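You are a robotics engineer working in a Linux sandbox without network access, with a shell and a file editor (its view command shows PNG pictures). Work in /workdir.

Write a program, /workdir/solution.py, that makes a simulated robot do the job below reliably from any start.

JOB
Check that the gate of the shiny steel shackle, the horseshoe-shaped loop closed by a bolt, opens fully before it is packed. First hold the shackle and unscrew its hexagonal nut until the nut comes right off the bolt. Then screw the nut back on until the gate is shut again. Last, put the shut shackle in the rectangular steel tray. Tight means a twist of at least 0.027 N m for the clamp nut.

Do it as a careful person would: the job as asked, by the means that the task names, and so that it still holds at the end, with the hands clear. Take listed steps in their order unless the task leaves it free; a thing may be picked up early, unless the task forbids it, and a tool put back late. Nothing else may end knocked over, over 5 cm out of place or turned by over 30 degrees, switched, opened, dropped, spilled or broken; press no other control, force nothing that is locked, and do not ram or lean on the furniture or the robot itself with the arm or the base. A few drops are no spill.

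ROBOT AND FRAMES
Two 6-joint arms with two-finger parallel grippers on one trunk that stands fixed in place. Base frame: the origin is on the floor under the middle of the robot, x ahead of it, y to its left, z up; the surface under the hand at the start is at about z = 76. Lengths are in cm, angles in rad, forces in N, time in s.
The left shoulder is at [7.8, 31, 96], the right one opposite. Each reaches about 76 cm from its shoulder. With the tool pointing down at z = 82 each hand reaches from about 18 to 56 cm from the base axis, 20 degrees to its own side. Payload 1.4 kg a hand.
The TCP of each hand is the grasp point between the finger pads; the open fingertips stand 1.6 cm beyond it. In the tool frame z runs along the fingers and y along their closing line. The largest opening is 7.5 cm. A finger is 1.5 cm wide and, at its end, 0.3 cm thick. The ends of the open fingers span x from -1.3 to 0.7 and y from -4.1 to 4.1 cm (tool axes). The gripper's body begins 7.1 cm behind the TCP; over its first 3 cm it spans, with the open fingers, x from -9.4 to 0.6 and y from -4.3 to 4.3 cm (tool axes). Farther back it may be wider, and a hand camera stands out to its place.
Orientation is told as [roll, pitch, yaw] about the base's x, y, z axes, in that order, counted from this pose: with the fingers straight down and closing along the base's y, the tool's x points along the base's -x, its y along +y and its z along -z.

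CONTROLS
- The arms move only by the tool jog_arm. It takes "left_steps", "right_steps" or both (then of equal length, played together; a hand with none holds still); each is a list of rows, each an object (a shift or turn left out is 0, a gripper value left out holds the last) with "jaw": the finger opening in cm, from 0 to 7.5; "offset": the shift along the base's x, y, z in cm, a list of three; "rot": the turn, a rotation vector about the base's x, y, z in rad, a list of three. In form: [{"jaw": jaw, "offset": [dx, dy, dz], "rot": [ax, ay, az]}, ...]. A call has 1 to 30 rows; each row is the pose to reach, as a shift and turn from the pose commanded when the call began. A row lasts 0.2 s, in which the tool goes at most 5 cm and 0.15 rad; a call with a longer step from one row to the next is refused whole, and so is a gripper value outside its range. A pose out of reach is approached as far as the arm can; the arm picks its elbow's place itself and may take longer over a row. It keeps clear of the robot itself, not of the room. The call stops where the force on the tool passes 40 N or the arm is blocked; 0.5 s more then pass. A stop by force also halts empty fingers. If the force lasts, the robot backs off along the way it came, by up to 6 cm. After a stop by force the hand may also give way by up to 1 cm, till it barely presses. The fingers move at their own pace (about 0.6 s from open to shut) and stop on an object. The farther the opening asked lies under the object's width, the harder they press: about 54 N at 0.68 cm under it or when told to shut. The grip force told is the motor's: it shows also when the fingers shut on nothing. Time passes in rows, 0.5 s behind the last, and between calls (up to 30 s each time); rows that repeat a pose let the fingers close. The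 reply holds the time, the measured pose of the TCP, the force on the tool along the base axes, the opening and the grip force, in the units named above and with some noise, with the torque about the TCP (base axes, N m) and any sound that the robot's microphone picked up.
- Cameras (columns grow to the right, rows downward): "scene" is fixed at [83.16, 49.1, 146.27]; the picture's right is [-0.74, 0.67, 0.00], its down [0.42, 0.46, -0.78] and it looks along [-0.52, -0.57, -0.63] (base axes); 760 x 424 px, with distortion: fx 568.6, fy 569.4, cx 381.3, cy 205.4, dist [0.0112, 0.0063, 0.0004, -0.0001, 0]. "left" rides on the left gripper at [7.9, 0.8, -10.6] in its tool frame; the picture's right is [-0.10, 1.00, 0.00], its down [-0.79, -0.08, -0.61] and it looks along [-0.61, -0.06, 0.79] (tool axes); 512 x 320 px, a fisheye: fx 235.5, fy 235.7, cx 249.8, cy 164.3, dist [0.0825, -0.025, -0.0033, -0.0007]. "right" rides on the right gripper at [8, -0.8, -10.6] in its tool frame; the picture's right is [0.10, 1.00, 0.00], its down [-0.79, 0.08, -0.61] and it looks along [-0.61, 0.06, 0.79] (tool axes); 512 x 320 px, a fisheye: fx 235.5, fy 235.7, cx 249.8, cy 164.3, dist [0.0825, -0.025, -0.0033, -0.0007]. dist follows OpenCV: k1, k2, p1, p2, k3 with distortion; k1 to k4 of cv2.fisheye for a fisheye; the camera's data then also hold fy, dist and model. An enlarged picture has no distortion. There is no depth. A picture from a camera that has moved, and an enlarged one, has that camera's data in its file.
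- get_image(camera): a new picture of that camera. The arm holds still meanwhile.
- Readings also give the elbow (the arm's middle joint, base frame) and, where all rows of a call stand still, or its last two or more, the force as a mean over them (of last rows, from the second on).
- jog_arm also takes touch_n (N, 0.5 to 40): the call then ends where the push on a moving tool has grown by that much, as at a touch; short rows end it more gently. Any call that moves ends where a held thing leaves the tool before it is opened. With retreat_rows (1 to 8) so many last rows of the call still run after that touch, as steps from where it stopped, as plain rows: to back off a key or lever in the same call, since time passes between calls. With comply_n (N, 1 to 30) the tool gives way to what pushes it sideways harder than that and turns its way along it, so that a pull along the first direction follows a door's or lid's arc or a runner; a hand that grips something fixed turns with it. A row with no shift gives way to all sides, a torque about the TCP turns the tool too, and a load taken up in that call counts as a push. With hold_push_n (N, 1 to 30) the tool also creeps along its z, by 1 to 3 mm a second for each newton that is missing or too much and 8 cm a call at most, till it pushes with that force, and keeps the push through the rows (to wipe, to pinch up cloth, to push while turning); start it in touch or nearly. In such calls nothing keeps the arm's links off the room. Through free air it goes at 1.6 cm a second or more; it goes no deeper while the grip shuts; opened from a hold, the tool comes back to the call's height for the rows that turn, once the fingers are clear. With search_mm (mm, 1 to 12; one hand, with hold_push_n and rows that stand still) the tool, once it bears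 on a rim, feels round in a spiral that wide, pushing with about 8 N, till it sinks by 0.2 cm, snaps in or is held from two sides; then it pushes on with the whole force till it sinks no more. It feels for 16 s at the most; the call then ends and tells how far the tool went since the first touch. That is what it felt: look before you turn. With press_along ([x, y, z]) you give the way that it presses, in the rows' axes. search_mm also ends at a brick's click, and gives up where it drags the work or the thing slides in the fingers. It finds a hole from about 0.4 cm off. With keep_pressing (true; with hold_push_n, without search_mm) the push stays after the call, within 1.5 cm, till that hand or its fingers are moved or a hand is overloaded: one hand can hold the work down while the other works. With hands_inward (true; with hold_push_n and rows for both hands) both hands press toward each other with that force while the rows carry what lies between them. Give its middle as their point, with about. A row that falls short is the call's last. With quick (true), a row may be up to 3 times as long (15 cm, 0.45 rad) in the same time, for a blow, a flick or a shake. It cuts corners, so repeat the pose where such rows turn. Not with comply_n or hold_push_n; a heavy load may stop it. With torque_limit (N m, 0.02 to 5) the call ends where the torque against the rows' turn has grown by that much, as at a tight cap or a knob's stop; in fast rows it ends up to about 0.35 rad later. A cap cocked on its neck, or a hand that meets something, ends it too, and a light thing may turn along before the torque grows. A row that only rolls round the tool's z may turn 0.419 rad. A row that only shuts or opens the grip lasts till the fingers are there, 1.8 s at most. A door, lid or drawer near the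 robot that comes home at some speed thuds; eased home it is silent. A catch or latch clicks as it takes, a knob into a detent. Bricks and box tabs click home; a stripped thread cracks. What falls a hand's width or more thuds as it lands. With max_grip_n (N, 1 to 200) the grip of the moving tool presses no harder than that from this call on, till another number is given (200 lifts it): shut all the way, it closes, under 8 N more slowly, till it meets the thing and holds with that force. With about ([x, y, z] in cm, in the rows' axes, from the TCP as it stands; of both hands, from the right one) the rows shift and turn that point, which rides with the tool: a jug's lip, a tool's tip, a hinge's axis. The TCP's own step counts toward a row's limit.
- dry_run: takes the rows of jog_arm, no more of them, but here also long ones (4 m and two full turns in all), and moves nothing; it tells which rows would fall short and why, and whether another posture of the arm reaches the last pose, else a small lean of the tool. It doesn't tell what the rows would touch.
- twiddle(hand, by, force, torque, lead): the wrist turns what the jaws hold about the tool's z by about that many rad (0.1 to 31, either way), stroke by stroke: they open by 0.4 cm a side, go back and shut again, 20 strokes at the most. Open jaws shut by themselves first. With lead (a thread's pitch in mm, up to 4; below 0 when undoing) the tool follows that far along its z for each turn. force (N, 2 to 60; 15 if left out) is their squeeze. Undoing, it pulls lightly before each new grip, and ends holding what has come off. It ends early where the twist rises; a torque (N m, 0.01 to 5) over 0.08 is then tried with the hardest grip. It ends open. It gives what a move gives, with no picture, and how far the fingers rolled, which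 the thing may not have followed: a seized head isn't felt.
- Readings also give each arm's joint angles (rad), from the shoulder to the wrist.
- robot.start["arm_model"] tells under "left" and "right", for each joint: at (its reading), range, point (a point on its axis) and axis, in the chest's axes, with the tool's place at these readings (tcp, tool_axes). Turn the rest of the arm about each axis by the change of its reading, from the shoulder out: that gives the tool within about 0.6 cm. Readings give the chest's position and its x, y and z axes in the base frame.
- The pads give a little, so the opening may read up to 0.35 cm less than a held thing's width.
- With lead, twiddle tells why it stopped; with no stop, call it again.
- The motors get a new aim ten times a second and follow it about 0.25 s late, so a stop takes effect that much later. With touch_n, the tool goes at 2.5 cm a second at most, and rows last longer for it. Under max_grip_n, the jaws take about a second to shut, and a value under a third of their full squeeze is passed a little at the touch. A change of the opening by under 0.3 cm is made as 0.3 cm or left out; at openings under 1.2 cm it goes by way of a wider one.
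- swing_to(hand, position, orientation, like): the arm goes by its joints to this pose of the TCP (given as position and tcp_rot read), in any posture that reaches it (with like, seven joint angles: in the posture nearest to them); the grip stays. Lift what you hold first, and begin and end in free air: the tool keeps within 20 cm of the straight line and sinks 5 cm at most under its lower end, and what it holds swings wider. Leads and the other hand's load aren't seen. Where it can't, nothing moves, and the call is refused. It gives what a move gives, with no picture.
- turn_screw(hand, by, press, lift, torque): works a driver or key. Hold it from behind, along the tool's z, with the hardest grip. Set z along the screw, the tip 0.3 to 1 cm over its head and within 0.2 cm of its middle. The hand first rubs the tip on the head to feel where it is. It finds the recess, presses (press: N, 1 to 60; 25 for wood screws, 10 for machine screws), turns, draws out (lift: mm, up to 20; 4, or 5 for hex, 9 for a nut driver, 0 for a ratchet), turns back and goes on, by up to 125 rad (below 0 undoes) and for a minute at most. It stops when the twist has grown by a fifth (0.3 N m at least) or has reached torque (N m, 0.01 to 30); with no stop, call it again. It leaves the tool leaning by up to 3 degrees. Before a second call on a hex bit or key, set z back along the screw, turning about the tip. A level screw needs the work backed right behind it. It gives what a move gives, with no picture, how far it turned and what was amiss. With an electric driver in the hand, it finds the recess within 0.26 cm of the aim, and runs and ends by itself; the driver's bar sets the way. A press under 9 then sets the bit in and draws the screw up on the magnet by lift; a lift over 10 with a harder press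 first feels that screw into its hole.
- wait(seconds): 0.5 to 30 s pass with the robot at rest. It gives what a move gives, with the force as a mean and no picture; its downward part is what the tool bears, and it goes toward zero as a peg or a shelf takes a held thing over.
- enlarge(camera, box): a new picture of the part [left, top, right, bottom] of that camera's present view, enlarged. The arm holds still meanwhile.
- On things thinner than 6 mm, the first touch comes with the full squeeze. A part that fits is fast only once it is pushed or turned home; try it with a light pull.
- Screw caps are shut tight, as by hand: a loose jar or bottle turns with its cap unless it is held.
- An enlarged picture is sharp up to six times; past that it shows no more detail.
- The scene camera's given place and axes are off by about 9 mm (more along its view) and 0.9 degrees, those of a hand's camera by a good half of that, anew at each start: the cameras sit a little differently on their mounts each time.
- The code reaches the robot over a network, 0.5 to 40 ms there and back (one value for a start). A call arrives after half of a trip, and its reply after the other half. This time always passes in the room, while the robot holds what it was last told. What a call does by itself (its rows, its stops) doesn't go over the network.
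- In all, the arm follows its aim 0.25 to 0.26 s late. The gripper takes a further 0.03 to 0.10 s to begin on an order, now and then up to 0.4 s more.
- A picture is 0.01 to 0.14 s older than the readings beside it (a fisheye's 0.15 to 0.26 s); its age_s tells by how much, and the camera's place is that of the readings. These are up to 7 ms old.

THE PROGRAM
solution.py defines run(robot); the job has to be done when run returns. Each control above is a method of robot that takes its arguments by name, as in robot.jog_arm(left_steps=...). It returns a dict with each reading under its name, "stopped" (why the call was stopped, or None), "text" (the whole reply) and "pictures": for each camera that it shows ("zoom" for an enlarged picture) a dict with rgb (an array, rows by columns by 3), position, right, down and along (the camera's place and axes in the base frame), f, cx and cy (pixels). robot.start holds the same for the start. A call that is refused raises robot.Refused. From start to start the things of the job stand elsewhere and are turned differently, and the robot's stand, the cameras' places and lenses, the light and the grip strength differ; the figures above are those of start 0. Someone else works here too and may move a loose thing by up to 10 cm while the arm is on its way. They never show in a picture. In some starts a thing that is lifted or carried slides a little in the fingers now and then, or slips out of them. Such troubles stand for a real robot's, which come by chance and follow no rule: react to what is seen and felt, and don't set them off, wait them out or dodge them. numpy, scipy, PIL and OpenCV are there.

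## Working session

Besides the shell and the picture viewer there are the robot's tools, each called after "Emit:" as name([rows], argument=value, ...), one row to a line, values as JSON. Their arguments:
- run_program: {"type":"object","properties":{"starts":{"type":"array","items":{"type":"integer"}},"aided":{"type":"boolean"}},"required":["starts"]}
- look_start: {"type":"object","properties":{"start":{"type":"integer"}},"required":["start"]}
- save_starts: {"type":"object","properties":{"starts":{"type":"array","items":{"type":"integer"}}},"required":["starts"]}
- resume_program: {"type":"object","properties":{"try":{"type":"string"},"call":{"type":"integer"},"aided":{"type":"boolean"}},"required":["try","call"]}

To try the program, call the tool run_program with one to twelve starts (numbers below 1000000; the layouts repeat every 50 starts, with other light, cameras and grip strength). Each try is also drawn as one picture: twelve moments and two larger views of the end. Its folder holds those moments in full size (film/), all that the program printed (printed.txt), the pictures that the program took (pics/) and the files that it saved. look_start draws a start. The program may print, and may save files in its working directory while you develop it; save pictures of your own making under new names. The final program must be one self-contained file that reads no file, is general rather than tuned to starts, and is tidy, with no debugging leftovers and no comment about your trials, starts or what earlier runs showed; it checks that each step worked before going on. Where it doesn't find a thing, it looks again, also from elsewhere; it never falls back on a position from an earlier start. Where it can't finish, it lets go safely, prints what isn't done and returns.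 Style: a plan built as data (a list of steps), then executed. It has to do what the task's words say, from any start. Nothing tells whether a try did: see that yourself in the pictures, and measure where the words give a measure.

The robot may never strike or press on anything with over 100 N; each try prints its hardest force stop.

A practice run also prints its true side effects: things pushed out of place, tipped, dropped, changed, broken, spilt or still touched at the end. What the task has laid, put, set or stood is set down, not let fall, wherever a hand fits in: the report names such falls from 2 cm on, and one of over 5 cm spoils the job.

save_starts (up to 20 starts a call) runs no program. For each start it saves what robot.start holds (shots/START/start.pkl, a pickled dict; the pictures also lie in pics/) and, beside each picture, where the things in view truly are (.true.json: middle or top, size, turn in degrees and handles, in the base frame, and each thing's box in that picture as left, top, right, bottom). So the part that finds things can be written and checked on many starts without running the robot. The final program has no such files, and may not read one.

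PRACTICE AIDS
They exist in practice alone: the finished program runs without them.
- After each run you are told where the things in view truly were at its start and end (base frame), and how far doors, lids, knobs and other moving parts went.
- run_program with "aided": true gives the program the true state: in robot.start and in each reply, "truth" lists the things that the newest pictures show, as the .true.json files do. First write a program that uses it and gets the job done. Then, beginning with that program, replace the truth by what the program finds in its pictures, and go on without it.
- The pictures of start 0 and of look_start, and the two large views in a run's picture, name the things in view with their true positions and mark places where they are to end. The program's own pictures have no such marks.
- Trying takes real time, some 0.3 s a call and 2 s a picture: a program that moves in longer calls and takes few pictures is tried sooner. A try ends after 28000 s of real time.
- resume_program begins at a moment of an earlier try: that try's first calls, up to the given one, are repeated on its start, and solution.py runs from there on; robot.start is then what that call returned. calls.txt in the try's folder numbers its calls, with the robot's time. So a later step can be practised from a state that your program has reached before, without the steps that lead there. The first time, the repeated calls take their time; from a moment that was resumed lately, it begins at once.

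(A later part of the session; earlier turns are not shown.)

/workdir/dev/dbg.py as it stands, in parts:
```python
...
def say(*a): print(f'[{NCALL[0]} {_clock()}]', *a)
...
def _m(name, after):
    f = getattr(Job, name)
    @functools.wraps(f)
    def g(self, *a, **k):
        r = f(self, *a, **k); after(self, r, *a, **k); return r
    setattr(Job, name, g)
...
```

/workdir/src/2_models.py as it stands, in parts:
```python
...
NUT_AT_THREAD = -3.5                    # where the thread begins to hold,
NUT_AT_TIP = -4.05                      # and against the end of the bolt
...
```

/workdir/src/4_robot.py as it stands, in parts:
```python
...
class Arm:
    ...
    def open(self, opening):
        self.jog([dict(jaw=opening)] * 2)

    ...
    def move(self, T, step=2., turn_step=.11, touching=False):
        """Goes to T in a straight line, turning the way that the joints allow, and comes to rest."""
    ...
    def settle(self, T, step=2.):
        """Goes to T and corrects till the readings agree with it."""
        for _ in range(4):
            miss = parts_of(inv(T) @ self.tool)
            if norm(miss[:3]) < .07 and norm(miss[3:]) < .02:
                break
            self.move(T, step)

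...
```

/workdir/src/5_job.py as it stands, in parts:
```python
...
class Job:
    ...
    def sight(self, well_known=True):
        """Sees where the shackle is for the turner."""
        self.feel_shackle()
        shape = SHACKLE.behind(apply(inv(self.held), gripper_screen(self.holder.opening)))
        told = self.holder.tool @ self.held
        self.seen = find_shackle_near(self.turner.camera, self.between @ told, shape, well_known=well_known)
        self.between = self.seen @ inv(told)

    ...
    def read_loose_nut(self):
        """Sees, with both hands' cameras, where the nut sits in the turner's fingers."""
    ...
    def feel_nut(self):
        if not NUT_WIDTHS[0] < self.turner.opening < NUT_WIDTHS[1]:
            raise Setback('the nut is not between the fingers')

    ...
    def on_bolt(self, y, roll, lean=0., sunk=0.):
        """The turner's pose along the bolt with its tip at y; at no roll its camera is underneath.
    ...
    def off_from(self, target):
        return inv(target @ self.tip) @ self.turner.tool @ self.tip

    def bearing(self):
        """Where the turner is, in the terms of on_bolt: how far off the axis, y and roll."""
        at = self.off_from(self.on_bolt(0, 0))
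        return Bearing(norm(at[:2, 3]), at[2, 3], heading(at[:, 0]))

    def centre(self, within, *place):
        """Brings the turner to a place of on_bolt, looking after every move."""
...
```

```bash
cd /workdir && cat src/5_job.py
```

```text
# ----------------------------------------------------------------------------------------------
# The job
# ----------------------------------------------------------------------------------------------

SURE = .5                    # a fit with a lower score is not believed
CLEAR_HEIGHT = BENCH + 12    # a hand, with the shackle in it, passes over the tray
RING_GRASP = shifted(4.75, 0, .75) @ turned(y=-.55) @ FINGERS_DOWN  # leans so that the camera sees the bolt
RING_WIDTHS = (4.8, 6.3)     # openings that tell what is held
NUT_WIDTHS = (1.25, 1.9)
FULL_GRIP, NUT_GRIP = 200, 30
WIDE_OPEN, ROUND_NUT = 7.5, 2.7
SEAT_TORQUE = .08            # N m, three times what counts as tight
PARKED = (33, 38, 0)         # x, y and heading for the left hand; mirrored for the right
LOOKOUTS = [(38, 14, 0), (44, 22, -.7), (28, 16, -.9), (44, 30, .4)]

Bearing = namedtuple('Bearing', 'aside y roll')


def high_pose(arm, x, y, turn):
    return shifted(x, arm.sign * y, BENCH + 24) @ turned(z=arm.sign * turn) @ FINGERS_DOWN


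def upright(shackle):
    """The shackle's frame with z upward, whichever way round it lies."""
    return shackle if shackle[2, 2] > 0 else shackle @ OVERTURNED


def slid_to_height(T, eye, z):
    """T, shifted along the line of sight to the height z."""
    ray = T[:3, 3] - eye
    return pose(ray * (z - T[2, 3]) / ray[2]) @ T


def find_shackle_near(camera, guess, shape=SHACKLE, pivots=(0,), well_known=False):
    """The shackle's pose in a hand's camera; looks the wider the less it finds."""
    tilts = np.vstack([np.zeros(3), np.eye(3), -np.eye(3)])
    levels = [(.07, 50, tilts[:1], (0,), 2), (.2, 110, .08 * tilts, pivots, 4),
              (.45, 170, .15 * np.mgrid[-1:2, -1:2, -1:2].reshape(3, -1).T, (0,), 6)]
    fits = []
    for margin, reach, turns, swings, keep in levels[0 if well_known else 1:]:
        guesses = [guess @ pose(turn=turn) for turn in turns]
        guesses += [guess @ shifted(RING_MIDDLE) @ turned(y=a) @ shifted(-RING_MIDDLE) for a in swings if a]
        fits.append(search(camera.close_up(guess, shape.corners, margin), shape, guesses, reach, keep))
        if fits[-1].score > SURE + .07:
            break
    if best_of(fits).score < SURE:
        raise Setback(f'the {camera.name} camera does not show the shackle where it should be')
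    return best_of(fits).pose


class Job:
    """The steps of the job, and what is known between them.

    The two arms' readings disagree by a centimetre or more, so each hand goes by its own camera."""

    def __init__(self, robot):
        link = Link(robot)
        self.arms = self.holder, self.turner = Arm(link, 'left'), Arm(link, 'right')
        self.scene = Camera(link, 'scene')
        self.facts = set()
        self.tray = None         # the tray's pose
        self.lying = None        # the shackle's pose while no hand holds it
        self.free_spot = None    # where it lay at first: clear bench to work over
        self.held = None         # the shackle in the holder's tool frame
        self.seen = None         # the shackle by the turner's readings
        self.between = None      # from the holder's readings to the turner's
        self.nut_y = NUT_SEATED  # the nut's place along the bolt
        self.nut_in_hand = None  # the nut's middle in the turner's tool frame, while it is off

    # Looking ----------------------------------------------------------------------------------

    def viewpoints(self):
        """Cameras to search with, one after the other; the free hands are moved about for it."""
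        yield self.scene
        free = [arm for arm in self.arms if arm is not self.holder or 'held' not in self.facts]
        for lookout in LOOKOUTS:
            for arm in free:
                self.stand_off(arm, lookout)
                yield arm.camera
        for arm in free:
            self.stand_off(arm, PARKED)
        yield self.scene

    def look_round(self, spot, name):
        for camera in self.viewpoints():
            found = spot(camera)
            if found is not None:
                return found
        raise Setback(f'no camera shows the {name}')

    @staticmethod
    def spot_tray(camera):
        picture = camera.overview()
        places = sweep_bench(picture, TRAY, np.eye(4), .35, np.arange(60) * np.pi / 60, 5)
        tilt = .06 if camera.arm else .02
        fit = best_of(fit_shape([picture], TRAY, place.pose, (3, 3, 1.5, tilt, tilt, .1), (10, 8, 6, 4, 3, 2, 2))
                      for place in places)
        return slid_to_height(fit.pose, picture.camera[:3, 3], BENCH) if fit.score > SURE else None

    @staticmethod
    def spot_shackle(camera):
        tilt = .1 if camera.arm else .03
        for place in sweep_bench(camera.overview(), SHACKLE, LYING, .2, np.arange(48) * np.pi / 24, 4):
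            picture = camera.close_up(place.pose @ LYING, SHACKLE.corners, .35)
            fit = best_of(search(picture, SHACKLE, [place.pose @ LYING @ way], 50, 2, (2, 2, 2, tilt, tilt, .2))
                          for way in (np.eye(4), OVERTURNED))
            if fit.score > SURE:
                return slid_to_height(fit.pose, picture.camera[:3, 3], BENCH + LYING[2, 3])
        return None

    def check_hold(self):
        """Makes sure that the shackle is still held, and sees how it sits in the fingers."""
        self.feel_shackle()
        tool = self.holder.tool
        self.held = inv(tool) @ find_shackle_near(self.holder.camera, tool @ self.held, well_known=True,
                                                  pivots=np.arange(-12, 6) * .12)

    def feel_shackle(self):
        if not RING_WIDTHS[0] < self.holder.opening < RING_WIDTHS[1]:
            raise Setback('the shackle is not between the fingers')

    def sight(self, well_known=True):
        """Sees where the shackle is for the turner."""
        self.feel_shackle()
        shape = SHACKLE.behind(apply(inv(self.held), gripper_screen(self.holder.opening)))
        told = self.holder.tool @ self.held
        self.seen = find_shackle_near(self.turner.camera, self.between @ told, shape, well_known=well_known)
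        self.between = self.seen @ inv(told)

    def nut_pictures(self, y, arms):
        """Close-ups of the place y on the bolt's axis, in the shackle's frame."""
        screens = [SHACKLE.triangles, apply(inv(self.seen) @ self.turner.tool, gripper_screen(self.turner.opening, .02))]
        pictures = []
        for arm in arms:
            shackle = self.seen if arm is self.turner else arm.tool @ self.held
            picture = arm.camera.close_up(shackle @ shifted(y=y), NUT.corners, 1.2)
            pictures.append(Picture(picture.data, inv(shackle) @ picture.camera, screens))
        return pictures

    def read_nut(self):
        """Sees where the nut is on the bolt, and returns how it is turned."""
        pictures = self.nut_pictures(self.nut_y, [self.turner])
        fit = scan_nut(pictures, shifted(y=self.nut_y), np.outer(np.arange(-.3, .3, .01), (0, 1, 0)))
        fit = fit_shape(pictures, NUT, fit.pose, (.01, .1, .01, .003, .2, .003), (5, 4, 3))
        if fit.score < .35:
            raise Setback('the nut does not show on the bolt')
        self.nut_y = fit.pose[1, 3]
        return parts_of(fit.pose)[4]

    def read_loose_nut(self):
        """Sees, with both hands' cameras, where the nut sits in the turner's fingers."""
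        self.feel_nut()
        self.check_hold()
        self.sight()
        hand = inv(self.seen) @ self.turner.tool
        guess = hand @ pose(self.nut_in_hand, (np.pi / 2, 0, 0))
        pictures = self.nut_pictures(guess[1, 3], self.arms)
        fit = scan_nut(pictures, guess, np.mgrid[-.45:.46:.05, -.45:.46:.05, -.15:.16:.05].reshape(3, -1).T)
        fit = fit_shape(pictures, NUT, fit.pose, (.3, .3, .3, .05, .1, .05), (8, 6, 4, 3, 3))
        if fit.score < .35:
            raise Setback('the nut does not show between the fingers')
        self.nut_in_hand = apply(inv(hand), fit.pose[:3, 3])

    def feel_nut(self):
        if not NUT_WIDTHS[0] < self.turner.opening < NUT_WIDTHS[1]:
            raise Setback('the nut is not between the fingers')

    # Moving about the bolt ----------------------------------------------------------------------

    @staticmethod
    def stand_off(arm, place):
        arm.rise(CLEAR_HEIGHT)
        arm.move(high_pose(arm, *place), 3)

    @property
    def stroke(self):
        """The lowest and the highest roll that the turner's wrist has room for."""
        return (-1, 2.14) if self.turner.side == 'right' else (-1.8, 1.34)

    @property
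    def showing_roll(self):
        """The roll at which the holder's camera sees in between the turner's fingers."""
        return .7 * self.turner.sign

    @property
    def tip(self):
        """The point of the turner that is steered: the loose nut if it holds that, else its grasp point."""
        return np.eye(4) if self.nut_in_hand is None else pose(self.nut_in_hand)

    def on_bolt(self, y, roll, lean=0., sunk=0.):
        """The turner's pose along the bolt with its tip at y; at no roll its camera is underneath.

        sunk shifts the tip toward the camera's side, and lean tilts the wrist the other way."""
        axis = self.seen[:3, 1]
        down = unit(axis * axis[2] - [0, 0, 1])
        T = pose(apply(self.seen, (0, y, 0)), np.column_stack([down, np.cross(axis, down), axis]))
        return T @ turned(z=roll) @ shifted(sunk) @ turned(y=lean) @ inv(self.tip)

    def off_from(self, target):
        return inv(target @ self.tip) @ self.turner.tool @ self.tip

    def bearing(self):
        """Where the turner is, in the terms of on_bolt: how far off the axis, y and roll."""
        at = self.off_from(self.on_bolt(0, 0))
        return Bearing(norm(at[:2, 3]), at[2, 3], heading(at[:, 0]))

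    def centre(self, within, *place):
        """Brings the turner to a place of on_bolt, looking after every move."""
        for attempt in range(10):
            self.turner.settle(self.on_bolt(*place), .6)
            self.sight()
            if norm(self.off_from(self.on_bolt(*place))[:3, 3] * [1, 1, .6]) < within * (1 + .1 * attempt):
                return
        raise Setback('the hand does not come to rest in line with the bolt')

    def roll(self, y, first, last, pitch=0., step=.11, **options):
        """Rolls the turner about the bolt; tells whether a torque limit ended that."""
        rolls = np.linspace(first, last, int(abs(last - first) / step) + 2)[1:]
        return self.turner.follow([self.on_bolt(y + pitch * (a - first) / (2 * np.pi), a) for a in rolls], **options)

    def grip_nut(self, roll):
        """Takes a new grip on the nut, with the fingertips clear of the shackle's ear."""
        if self.turner.opening < ROUND_NUT - .3:
            self.feel_shackle()
            self.turner.open(ROUND_NUT)
        y = min(NUT_SEATED - 1.25, self.nut_y - .7)
        self.centre(.14, y, roll)
        self.read_nut()
        self.turner.grip(NUT_GRIP)
        self.feel_nut()
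        return self.bearing().y

    def turn_nut(self, first, last, **options):
        """One stroke from a new grip; tells whether a torque limit ended it."""
        stopped = self.roll(self.grip_nut(first), first, last, PITCH, touching=True, **options)
        self.nut_y += PITCH * (self.bearing().roll - first) / (2 * np.pi)
        return stopped

    def nut_comes_along(self, y):
        """Pulls lightly at the gripped nut, from y. If the thread holds, the other hand follows."""
        def gap():
            return (self.holder.tool - self.turner.tool)[:3, 3] @ self.seen[:3, 1]
        before, roll = gap(), self.bearing().roll
        self.turner.move(self.on_bolt(y - 1.1, roll), .3, touching=True)
        if gap() - before > .7:
            return True
        self.turner.move(self.on_bolt(y, roll), .3, touching=True)
        return False

    # The steps ----------------------------------------------------------------------------------

    def find_tray(self):
        self.tray = self.look_round(self.spot_tray, 'tray')

    def find_shackle(self):
        self.lying = self.look_round(self.spot_shackle, 'shackle')

    def calibrate(self):
        for arm in self.arms:
            for lookout in LOOKOUTS:
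                self.stand_off(arm, lookout)
                pictures, openings = [], []
                for opening in (4, WIDE_OPEN):
                    arm.open(opening)
                    pictures.append(arm.camera.close_up(arm.tool, [(0, -5.8, 0), (0, 5.8, 0)], 0).within(arm.tool))
                    openings.append(arm.opening)
                fit = fit_mount(pictures, openings)
                if fit.score > SURE + .1:
                    arm.camera.mount = fit.pose
                    break
            else:
                raise Setback(f'the {arm.side} camera does not show its own fingers')

    def take_hold(self):
        """Picks the shackle up by its ring, with the hand on the side of the bolt's head."""
        self.holder, self.turner = self.arms if self.lying[2, 2] > 0 else self.arms[::-1]
        arm = self.holder
        arm.move(shifted(z=12) @ upright(self.lying) @ RING_GRASP @ shifted(z=-3), 3)
        for back, well_known in ((8, False), (3.5, False), (1.5, True), (0, True), (0, True), (0, True)):
            arm.settle(upright(self.lying) @ RING_GRASP @ shifted(z=-back), 2 if back > 3 else .6)
            self.lying = find_shackle_near(arm.camera, self.lying, well_known=well_known)
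            if norm((upright(self.lying) @ RING_GRASP - arm.tool)[:3, 3]) < .2:
                break
        else:
            raise Setback('the hand does not come to rest round the ring')
        self.held = inv(arm.tool) @ self.lying
        if self.free_spot is None:
            self.free_spot = self.lying[:3, 3]
        arm.grip(FULL_GRIP)
        self.feel_shackle()
        arm.rise(CLEAR_HEIGHT)
        self.check_hold()
        self.between = np.eye(4)

    def bring_hands_together(self):
        """Holds the shackle low over the bench, the nut tilted up toward the turner, which comes to it."""
        holder, turner = self.holder, self.turner
        way = (self.free_spot - turner.chain.shoulder)[:2]
        spot = np.r_[turner.chain.shoulder[:2] + unit(way) * min(norm(way), 60), BENCH + 11]
        turn = (heading(spot - holder.chain.shoulder) + heading(way) - holder.sign * np.pi / 2) / 2
        tool = turned(z=turn) @ turned(x=-.6 * holder.sign) @ turned(y=-.1) @ RING_GRASP
        self.check_hold()
        holder.settle(pose(spot - (tool @ self.held)[:3, 3]) @ tool)
        self.check_hold()
        self.seen = self.between @ holder.tool @ self.held
        if self.nut_in_hand is None:
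            turner.open(ROUND_NUT)
        if self.bearing().aside > 3:
            turner.move(self.on_bolt(-16, .5), 3)
        for y in (-10, -7):
            turner.move(self.on_bolt(y, .5))
            self.sight(well_known=False)
        self.centre(.25, -5.8, .5)

    def unscrew(self):
        low, high = self.stroke
        for _ in range(20):
            self.turn_nut(high, low)
            y = self.bearing().y
            if self.nut_y < NUT_AT_THREAD + .1 and self.nut_comes_along(y):
                self.feel_nut()
                self.nut_in_hand = np.array([0, 0, self.nut_y - y])
                return
        raise Setback('the nut does not come off the thread')

    def take_nut_off(self):
        """Draws the nut well clear of the bolt and sees that it is."""
        self.turner.move(self.on_bolt(NUT_AT_TIP - 2.5, self.bearing().roll), .4, touching=True)
        self.turner.move(self.on_bolt(NUT_AT_TIP - 2, self.showing_roll))
        self.read_loose_nut()
        if self.bearing().y > NUT_AT_TIP - 1:
            raise Setback('the nut is not clear of the bolt')

    def slip_nut_on(self, roll, push):
        """Tries once to get the nut over the end of the bolt, and tells whether it went.

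        The nut has less play than the arms. So it is offered aslant, till the bolt's edge dips into
        its hole, drawn sideways against that edge, which centres it, and only then straightened."""
        lean, hook = .25, .4
        self.turner.settle(self.on_bolt(NUT_AT_TIP - .9, roll), .6)
        self.read_loose_nut()
        straight, home = self.on_bolt(push, roll, 0, hook), self.on_bolt(push, roll)
        self.centre(.17, NUT_AT_TIP - .5, roll, lean, -hook)
        aslant = [self.on_bolt(push - .25, roll, lean, sunk) for sunk in (-hook, hook)]
        for target in (*aslant, straight, home):
            self.turner.move(target, .12, .02, touching=True)
        self.sight()
        self.feel_nut()
        return self.bearing().y > NUT_AT_THREAD - .2 and self.bearing().aside < .25

    def start_thread(self):
        """Puts the nut on the bolt and turns it, under a light push, till the thread holds."""
        roll, push = self.showing_roll, NUT_AT_THREAD + .4
        for _ in range(8):
            if self.slip_nut_on(roll, push):
                self.roll(push, roll, self.stroke[1], touching=True, torque_limit=.15)
                if not self.nut_comes_along(NUT_AT_THREAD - .2):
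                    self.nut_in_hand, self.nut_y = None, NUT_AT_THREAD
                    return
            self.turner.move(self.on_bolt(NUT_AT_TIP - 2.5, self.bearing().roll), .4, touching=True)
        raise Setback('the nut does not take the thread')

    def run_nut_down(self):
        for _ in range(20):
            if self.turn_nut(*self.stroke, torque_limit=SEAT_TORQUE) and self.nut_y > NUT_SEATED - .1:
                return
        raise Setback('the nut does not reach its seat')

    def tighten(self):
        """Twists the nut against its seat and lets go under the twist, so that it isn't turned back."""
        if not self.turn_nut(-.7, 0, step=.03, torque_limit=SEAT_TORQUE):
            self.facts.discard('nut down')
            raise Setback('the nut still turns freely')
        self.sight()
        _, y, roll = self.bearing()
        self.roll(y, roll, roll + .1, step=.03, touching=True)
        self.sight()
        twisted = self.read_nut()
        self.turner.open(ROUND_NUT)
        self.sight()
        if abs(np.sin(3 * (self.read_nut() - twisted))) > .1 or self.nut_y < NUT_SEATED - .1:
            raise Setback('the nut did not stay against its seat')

    def part_hands(self):
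        self.turner.move(self.turner.tool @ shifted(z=-7), .8, touching=True)
        self.stand_off(self.turner, PARKED)
        self.facts -= {'hands together', 'tray found'}

    def over_tray(self, height):
        """The holder's pose for the shackle, ring a little down, at this height over the tray's middle."""
        turn = heading(self.tray[:3, 3] - self.holder.chain.shoulder)
        place = pose(self.tray[:3, 3] + [0, 0, TRAY_FLOOR + height], (0, 0, turn)) @ turned(y=.05)
        way_round = np.eye(4) if self.holder.side == 'left' else OVERTURNED
        return place @ inv(pose(SHACKLE_MIDDLE)) @ LYING @ way_round @ inv(self.held)

    def lay_in_tray(self):
        arm = self.holder
        arm.rise(CLEAR_HEIGHT + 2)
        for _ in range(4):
            self.check_hold()
            arm.move(self.over_tray(12))
            was = self.tray
            self.tray = next((t for t in map(self.spot_tray, (self.scene, arm.camera)) if t is not None), was)
            if norm((self.tray - was)[:2, 3]) < 3:
                break
        self.check_hold()
        arm.settle(self.over_tray(6))
        self.set_down(self.over_tray(0))

    def set_down(self, target):
        """Lowers the shackle toward the holder's target till something bears it, and lets go."""
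        arm = self.holder
        arm.settle(shifted(z=2.5) @ target, 1)
        for height in np.arange(2, -4, -.5):
            self.feel_shackle()
            arm.move(shifted(z=height) @ target, .25, touching=True)
            if arm.tool[2, 3] - target[2, 3] - height > .8:
                break
        else:
            raise Setback('nothing bears the shackle')
        self.lying = arm.tool @ self.held
        arm.open(WIDE_OPEN)
        self.facts.discard('held')
        arm.move(shifted(z=7) @ arm.tool @ shifted(z=-3), .8)

    def confirm(self):
        """Sees that the shackle lies in the tray, and takes the hand away."""
        self.lying = find_shackle_near(self.holder.camera, self.lying)
        self.stand_off(self.holder, PARKED)

    def take_stock(self):
        """After a setback: parts the hands and drops the facts that no longer hold."""
        raise SystemExit


# ----------------------------------------------------------------------------------------------
# The plan
# ----------------------------------------------------------------------------------------------

# A step is due while neither the fact that it gives nor the one that it is needed for holds.
Step = namedtuple('Step', 'name action gives needed_for tries')

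PLAN = [
    Step('find the tray', Job.find_tray, 'tray found', 'laid down', 2),
    Step('find the shackle', Job.find_shackle, 'shackle found', 'laid down', 2),
    Step('find how the hand cameras sit', Job.calibrate, 'calibrated', 'laid down', 2),
    Step('take hold of the shackle', Job.take_hold, 'held', 'laid down', 8),
    Step('bring the free hand to the nut', Job.bring_hands_together, 'hands together', 'nut tight', 6),
    Step('unscrew the nut', Job.unscrew, 'nut loose', 'gate opened', 8),
    Step('take the nut right off the bolt', Job.take_nut_off, 'gate opened', 'nut on', 4),
    Step('start the nut on the thread again', Job.start_thread, 'nut on', 'nut down', 6),
    Step('screw the nut down', Job.run_nut_down, 'nut down', 'nut tight', 8),
    Step('tighten the nut', Job.tighten, 'nut tight', 'laid down', 6),
    Step('take the free hand away', Job.part_hands, 'hands apart', 'laid down', 3),
    Step('lay the shackle in the tray', Job.lay_in_tray, 'laid down', 'packed', 6),
    Step('see that it lies in the tray', Job.confirm, 'packed', 'packed', 3),
]


def run(robot):
    job, setbacks = Job(robot), Counter()
    while due := [step for step in PLAN if not {step.gives, step.needed_for} & job.facts]:
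        step = due[0]
        try:
            step.action(job)
            job.facts.add(step.gives)
            print(f'Done: {step.name}.')
        except (Setback, robot.Refused) as trouble:
            print(f'Could not {step.name}: {trouble}.')
            setbacks[step.name] += 1
            job.take_stock()
```

```bash
cd /workdir && cat dev/b.sh dev/dbg.py dev/x4.py dev/N.py dev/v.py; ls runs
```

```text
#!/bin/bash
# b.sh [extra dev files]: dev build
cd /workdir/dev; cat ../src/[1-9]_*.py dbg.py "$@" > ../solution.py; python3 -m py_compile ../solution.py


# ---- dev only ----
import pickle, time, traceback, functools
np.set_printoptions(precision=3, suppress=True, linewidth=170)
LOG = []; JOB = [None]; NCALL = [0]; TRUTH = {}
def _clock(): return JOB[0].scene.link.readings['clock'] if JOB[0] and hasattr(JOB[0], 'scene') else 0
def say(*a): print(f'[{NCALL[0]} {_clock()}]', *a)
def _pack(p): return dict(data={k: (cv2.imencode('.png', v)[1] if k == 'rgb' else v) for k, v in p.data.items()}, camera=p.camera, screens=[s.astype('f4') for s in p.screens])
_call = Link.call
def call(self, control, **a):
    r = _call(self, control, **a); NCALL[0] += 1
    ex = [l for l in r['text'].split('\n') if l and not l.startswith(('left_', 'right_', 'chest', 'clock', 'right joints allow', 'left joints allow'))]
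    if control == 'jog_arm' and ex: say('   >>', ex)
    return r
Link.call = call
def _wrap(name, after):
    f = globals()[name]
    def g(*a, **k):
        r = f(*a, **k); after(r, *a, **k); return r
    globals()[name] = g
def _who(): return '/'.join(f.name for f in traceback.extract_stack() if hasattr(Job, f.name) and f.name[0] != '_')
def _log(kind, pics, shape, fit, guess):
    LOG.append(dict(kind=kind, who=_who(), call=NCALL[0], pics=[_pack(p) for p in pics], fit=tuple(fit), guess=guess, P=[p.outline(shape, fit.pose)[0].astype('f4') for p in pics]))
def _s(r, picture, shape, guesses, reach, *a, **k):
    _log('shackle', [picture], shape, r, guesses[0]); say(f'  #{len(LOG) - 1}', _who(), reach, f'{r.score:.2f}', 'd', parts_of(inv(guesses[0]) @ r.pose))
_wrap('search', _s)
def _f(r, pictures, shape, T, *a):
    if shape is NUT: _log('nut', pictures, shape, r, T); say(f'  #{len(LOG) - 1} NUT {r.score:.2f}', parts_of(r.pose))
    if shape is TRAY:
        if LOG and LOG[-1]['kind'] == 'tray' and LOG[-1]['call'] == NCALL[0]:
            if LOG[-1]['fit'][0] > r.score: return
            LOG.pop()
        _log('tray', pictures, shape, r, T); say(f'  #{len(LOG) - 1} TRAY {r.score:.2f}', parts_of(r.pose))
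_wrap('fit_shape', _f)
_wrap('fit_mount', lambda r, p, o: say(f'  MOUNT {r.score:.2f}', parts_of(inv(p[0].camera) @ r.pose)))
def _m(name, after):
    f = getattr(Job, name)
    @functools.wraps(f)
    def g(self, *a, **k):
        r = f(self, *a, **k); after(self, r, *a, **k); return r
    setattr(Job, name, g)
def _held(j): return parts_of(RING_GRASP @ j.held @ (np.eye(4) if j.holder.side == 'left' else OVERTURNED) @ shifted(RING_MIDDLE)) - [RING_MIDDLE, 0, 0, 0, 0, 0]
_m('sight', lambda j, r, *a, **k: say('     bearing', np.array(j.bearing())))
_m('check_hold', lambda j, r: say('  HELD', _held(j), j.holder.opening, j.holder.reading('grasp_force')))
_m('read_loose_nut', lambda j, r: say('  INHAND', j.nut_in_hand))
_m('turn_nut', lambda j, r, *a, **k: say('TURNED', r, round(j.nut_y, 3), j.turner.opening, j.holder.opening))
_m('nut_comes_along', lambda j, r, *a: say('PULL', r))
_init = Job.__init__
def init(self, robot): JOB[0] = self; _init(self, robot)
Job.__init__ = init
def _state(tag):
    j = JOB[0]
    pickle.dump(dict(job={k: v for k, v in vars(j).items() if k not in ('arms', 'holder', 'turner', 'scene')}, holder=j.holder.side, arms=[(a.sag, a.command, a.camera.mount) for a in j.arms], start=START[0]), open(f'state_{NCALL[0]}.pkl', 'wb'))
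def _step(s):
    def act(j): _state(s.name); say('STEP', s.name); return s.action(j)
    return s._replace(action=act)
PLAN = [_step(s) for s in PLAN]
START = [None]; RESUME = None; _run = run
def run(robot):
    START[0] = {k: v for k, v in robot.start.items() if k != 'truth'}; t0 = time.time()
    if RESUME:
        st = pickle.load(open(f'/workdir/runs/{RESUME[0]}/state_{RESUME[1]}.pkl', 'rb')); now = robot.start; START[0] = st['start']; NCALL[0] = RESUME[1]
        class Proxy:
            start = st['start']
            def __getattr__(s, k): return getattr(real, k)
        real, robot = robot, Proxy()
        def init2(self, r):
            init(self, r); vars(self).update(st['job']); self.scene.link.readings.update(now)
            self.holder, self.turner = self.arms if st['holder'] == 'left' else self.arms[::-1]
            for a, v in zip(self.arms, st['arms']): a.sag, a.command, a.camera.mount = v
            self.scene.link.call('wait', seconds=.5)
        Job.__init__ = init2
    try: _run(robot)
    except SystemExit: pass
    finally:
        pickle.dump(LOG, open('log.pkl', 'wb')); print('real', round(time.time() - t0), 'cpu', round(time.process_time()))
RESUME = ('020_start1', 237)
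def exp(self):
    for i in range(8):
        r = self.slip_nut_on(self.showing_roll, NUT_AT_THREAD + .4); say('RES', r, self.off_from(self.on_bolt(0, self.showing_roll))[:3, 3])
        self.turner.move(self.on_bolt(NUT_AT_TIP - 3, self.bearing().roll), .4, touching=True)
    self.start_thread()
PLAN = [s._replace(action=exp) if s.gives == 'nut on' else s for s in PLAN]
import glob, json, sys, pickle, time
for f in sorted(glob.glob('/workdir/src/[1-9]_*.py')): exec(compile(open(f).read(), f, 'exec'))
from mont import mont
np.set_printoptions(precision=3, suppress=True, linewidth=170)
def draw(pic, items, scale=1):
    im = cv2.resize(pic.rgb, None, fx=scale, fy=scale, interpolation=cv2.INTER_CUBIC)
    for (shape, T), col in zip(items, [(255, 0, 0), (0, 255, 0), (0, 200, 255), (255, 255, 0), (255, 0, 255)] * 3):
        if T is None: continue
        P = pic.outline(shape, T)[0] if isinstance(shape, Shape) else shape
        for u, v in np.clip(pic.project(T, P), -1e4, 1e4): cv2.circle(im, (int(((u + .5) * scale - .5) * 16), int(((v + .5) * scale - .5) * 16)), 18, col, -1, cv2.LINE_AA, 4)
    return im
def shot(i):
    return pickle.load(open(f'/workdir/shots/{i}/start.pkl', 'rb')), {x['name']: x for x in json.load(open(f'/workdir/shots/{i}/pics/000_scene.true.json'))['things']}
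ALL = list(range(20)) + list(range(50, 70))
from N import *
def load(run): return pickle.load(open(glob.glob(f'/workdir/runs/{run}/log.pkl')[0],'rb'))
def pics(l): return [Picture({**p['data'],'rgb':cv2.imdecode(p['data']['rgb'],1)},p['camera'],p['screens']) for p in l['pics']]
if __name__=='__main__':
    L=load(sys.argv[1]);sel=sys.argv[2]
    idx=list(map(int,sel.split(','))) if sel.lstrip('-')[0].isdigit() else [i for i,l in enumerate(L) if any(s in l['who']+l['kind'] for s in sel.split(','))]
    ims=[];lab=[]
    for i in idx:
        for p,P in zip(pics(L[i]),L[i]['P']): ims.append(draw(p,[(P,L[i]['fit'][1])] if len(sys.argv)<6 else []));lab.append(f"{i} {L[i]['who'][-28:]} {L[i]['fit'][0]:.2f}")
    mont(ims,'../pics/m.png',int(sys.argv[3]),int(sys.argv[4]),lab)
002_start1
003_start1
004_start0
004_start14
004_start15
004_start18
004_start2
004_start7
005_start1
006_start1
007_start1
008_start1
009_start0
009_start1
009_start2
010_start1
010_start14
011_start1
012_start1
013_start1
014_start1
015_start1
016_start1
017_start1
018_start1
020_start1
021_start1
022_start1
023_start1
024_start1
025_start1
```

```bash
cd /workdir && ls runs/025_start1 | head -30; ls runs/025_start1/film; grep -v 'sight\|bearing\|check_hold' runs/025_start1/printed.txt | tail -70
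```

```text
calls.txt
film
film.png
log.pkl
pics
printed.txt
solution.py
state_476.pkl
state_640.pkl
state_664.pkl
state_666.pkl
state_667.pkl
state_690.pkl
00_324s.png
01_362s.png
02_403s.png
03_425s.png
04_473s.png
05_529s.png
06_587s.png
07_658s.png
08_730s.png
09_776s.png
10_864s.png
11_897s.png
[349 430.8]   HELD [-0.028 -0.003 -0.004 -0.001 -0.024  0.004] 5.6 53.0
[352 430.8]   #29 NUT 0.69 [ 0.104 -4.137 -0.028 -0.006  1.286 -0.011]
[352 430.8]   INHAND [-0.012  0.007  0.746]
[364 446.2] RES True [-0.027  0.005 -3.501]
[370 452.6]   HELD [-0.029 -0.002 -0.004 -0.001 -0.022  0.004] 5.6 52.9
[373 452.6]   #35 NUT 0.66 [ 0.193 -4.309  0.241 -0.008  1.283 -0.021]
[373 452.6]   INHAND [0.032 0.003 0.716]
[396 475.6] RES False [ 0.662  0.317 -4.144]
[401 481.1]   HELD [-0.028 -0.003 -0.004 -0.001 -0.023  0.004] 5.6 52.9
[404 481.1]   #43 NUT 0.69 [ 0.047 -4.766  0.024 -0.025  1.297 -0.034]
[404 481.1]   INHAND [0.015 0.003 0.743]
[424 502.7] RES False [-0.4   -0.134 -4.021]
[430 508.9]   HELD [-0.029 -0.002 -0.004 -0.001 -0.025  0.004] 5.6 53.1
[433 508.9]   #50 NUT 0.67 [ 0.077 -4.334 -0.047 -0.012  1.303 -0.022]
[433 508.9]   INHAND [0.034 0.002 0.712]
[448 526.5] RES True [ 0.01   0.002 -3.535]
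[452 531.4]   HELD [-0.028 -0.002 -0.004 -0.001 -0.022  0.003] 5.6 53.0
[455 531.4]   #56 NUT 0.69 [ 0.148 -4.063 -0.039 -0.014  1.299 -0.042]
[455 531.4]   INHAND [0.01  0.007 0.749]
[476 560.7] PULL False
Done: start the nut on the thread again.
[476 560.7] STEP screw the nut down
[491 575.2]   #64 NUT 0.50 [-0.003 -3.443  0.003 -0.     1.013 -0.002]
[493 585.9] TURNED False -3.368 1.56 5.6
[502 596.7]   #67 NUT 0.57 [-0.001 -3.366  0.008 -0.     1.011 -0.002]
[504 609.2] TURNED False -3.292 1.56 5.6
[515 621.4]   #70 NUT 0.52 [-0.006 -3.308 -0.002 -0.     0.834 -0.002]
[517 633.9] TURNED False -3.233 1.56 5.6
[528 646.2]   #73 NUT 0.57 [-0.003 -3.216  0.002  0.     0.863 -0.002]
[530 657.6] TURNED False -3.141 1.56 5.6
[544 671.4]   #77 NUT 0.50 [-0.005 -3.129  0.001 -0.     0.896 -0.002]
[546 681.7] TURNED False -3.054 1.56 5.6
[553 691.9]   #79 NUT 0.50 [ 0.    -3.066  0.006 -0.     0.896 -0.002]
[555 703.6] TURNED False -2.991 1.56 5.6
[572 719.7]   #83 NUT 0.49 [-0.    -2.98   0.007 -0.     0.893 -0.002]
[574 730.4] TURNED False -2.905 1.56 5.6
[585 742.8]   #86 NUT 0.50 [ 0.003 -2.934  0.005  0.     0.928 -0.001]
[587 753.8] TURNED False -2.859 1.56 5.6
[597 765.3]   #89 NUT 0.48 [ 0.004 -2.853  0.006 -0.     0.952 -0.001]
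[599 775.8] TURNED False -2.778 1.56 5.6
[611 788.5]   #92 NUT 0.45 [ 0.006 -2.77   0.008  0.     0.98  -0.001]
[613 800.8] TURNED False -2.695 1.56 5.6
[625 813.9]   #95 NUT 0.47 [ 0.009 -2.701  0.009  0.     0.975 -0.001]
[627 824.2] TURNED False -2.626 1.56 5.6
[638 836.7]   #98 NUT 0.46 [ 0.005 -2.626  0.007  0.     1.008 -0.001]
[640 840.9]    >> ['stopped in row 5 (right hand): the torque grew by the amount asked; the commanded pose is now the measured one']
[640 840.9] TURNED True -2.616 1.56 5.6
Done: screw the nut down.
[640 840.9] STEP tighten the nut
[655 850.0]   #102 NUT 0.47 [ 0.007 -2.617  0.005 -0.     0.362 -0.001]
[657 854.2]    >> ['stopped in row 5 (right hand): the torque grew by the amount asked; the commanded pose is now the measured one']
[657 854.2] TURNED True -2.615 1.56 5.6
[661 855.7]   #105 NUT 0.56 [ 0.002 -2.62   0.    -0.     0.369 -0.   ]
[664 857.0]   #107 NUT 0.54 [-0.004 -2.626 -0.004 -0.     0.363 -0.001]
Done: tighten the nut.
[664 857.0] STEP take the free hand away
Done: take the free hand away.
[666 864.1] STEP find the tray
[667 864.1]   #108 TRAY 0.64 [42.549 -7.07  77.118  0.009  0.013  1.986]
Done: find the tray.
[667 864.1] STEP lay the shackle in the tray
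[669 865.8]   HELD [-0.024 -0.001 -0.007 -0.    -0.066 -0.   ] 5.6 52.9
[671 868.9]   #110 TRAY 0.45 [44.365 -7.974 74.995  0.004 -0.013  1.973]
[671 868.9]   #110 TRAY 0.63 [42.679 -7.134 77.222  0.006  0.013  1.986]
[672 868.9]   HELD [-0.023 -0.002 -0.009  0.    -0.066 -0.   ] 5.6 53.0
Done: lay the shackle in the tray.
[690 892.3] STEP see that it lies in the tray
[691 892.3]   #112 confirm 110 0.61 d [-0.663 -0.557 -0.182 -0.066  0.027  0.003]
Done: see that it lies in the tray.
real 572 cpu 19
```

View /workdir/start0/pics/000_scene.png

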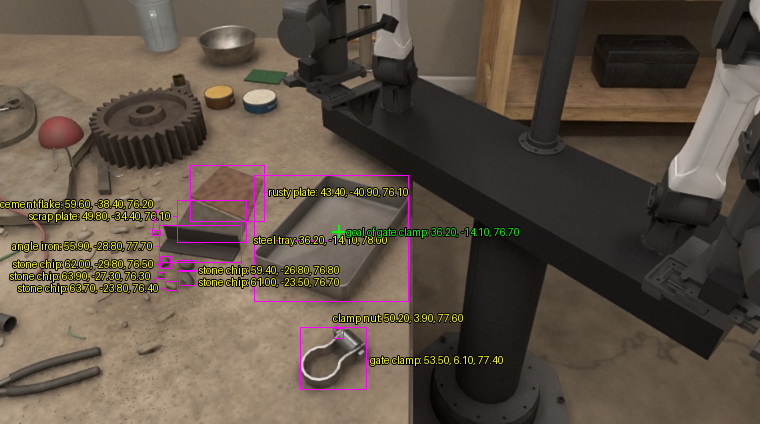

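View /workdir/runs/025_start1/film.png

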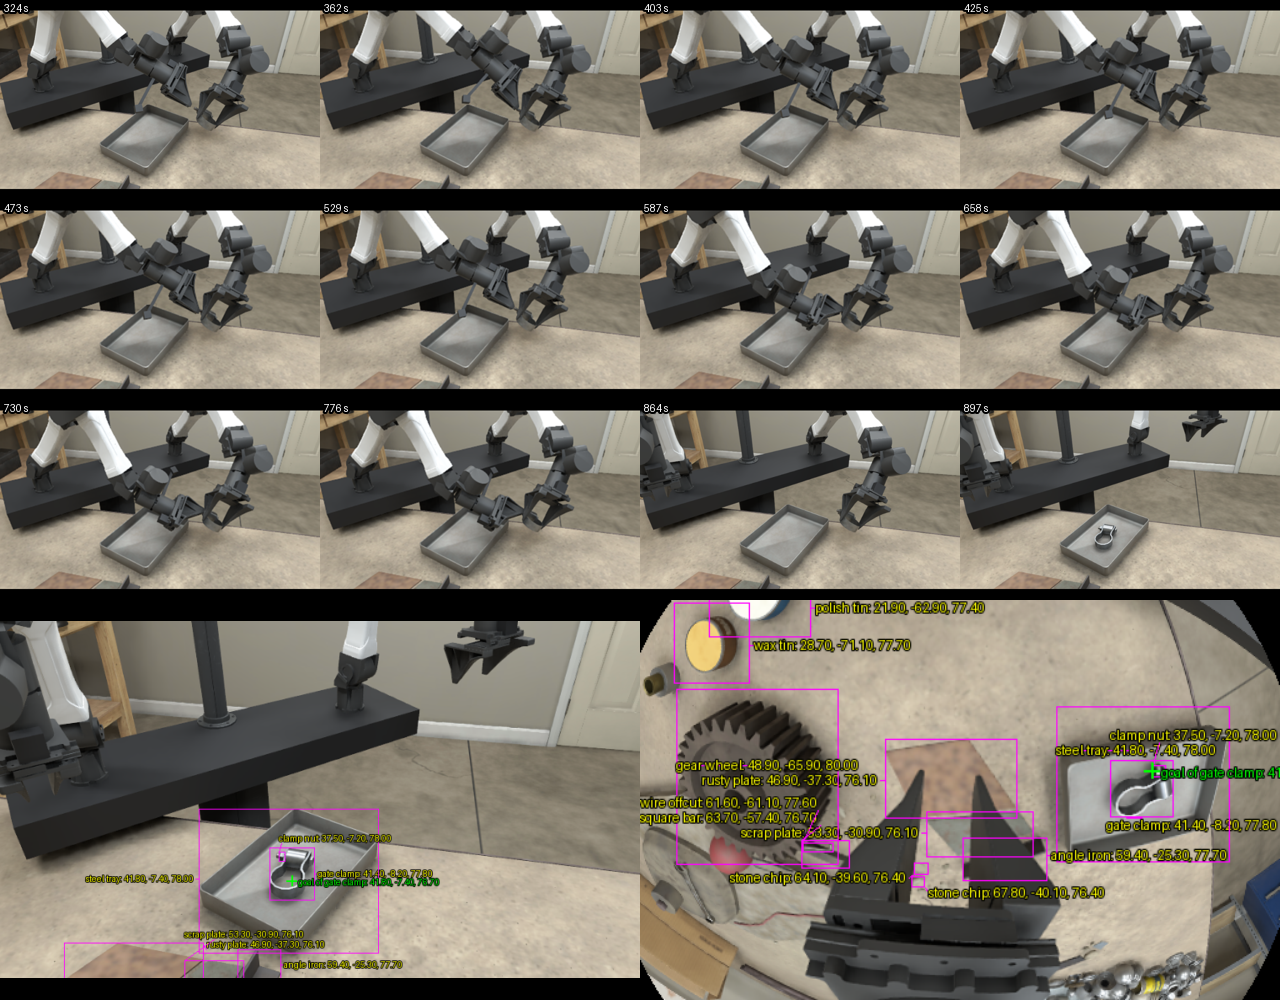

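```bash
cd /workdir && python3 - <<'E'
p='src/5_job.py'; s=open(p).read()
old=s[s.index("        lean, hook = .25, .4\n"):s.index("    def start_thread")]
new='''        lean, hook = .25, .4
        self.sight()
        self.turner.settle(self.on_bolt(NUT_AT_TIP - 1, roll), .6)
        self.read_loose_nut()
        self.centre(.17, NUT_AT_TIP - .5, roll, lean, -hook)
        for place in ((push - .25, roll, lean, -hook), (push - .25, roll, lean, hook), (push, roll, 0, hook), (push, roll)):
            self.turner.move(self.on_bolt(*place), .12, .02, touching=True)
        self.sight()
        if self.bearing().aside < .25 and self.bearing().y < NUT_AT_THREAD - .1:
            self.turner.move(self.on_bolt(push, roll), .12, .02, touching=True)
            self.sight()
        self.feel_nut()
        return self.bearing().y > NUT_AT_THREAD - .2 and self.bearing().aside < .25

'''
s=s.replace(old,new); open(p,'w').write(s)
E
cat >> dev/dbg.py <<'E'
_m('slip_nut_on', lambda j, r, *a: say('SLIPON', r, j.off_from(j.on_bolt(0, j.showing_roll))[:3, 3]))
E
dev/b.sh
```

```text
(no output)
```

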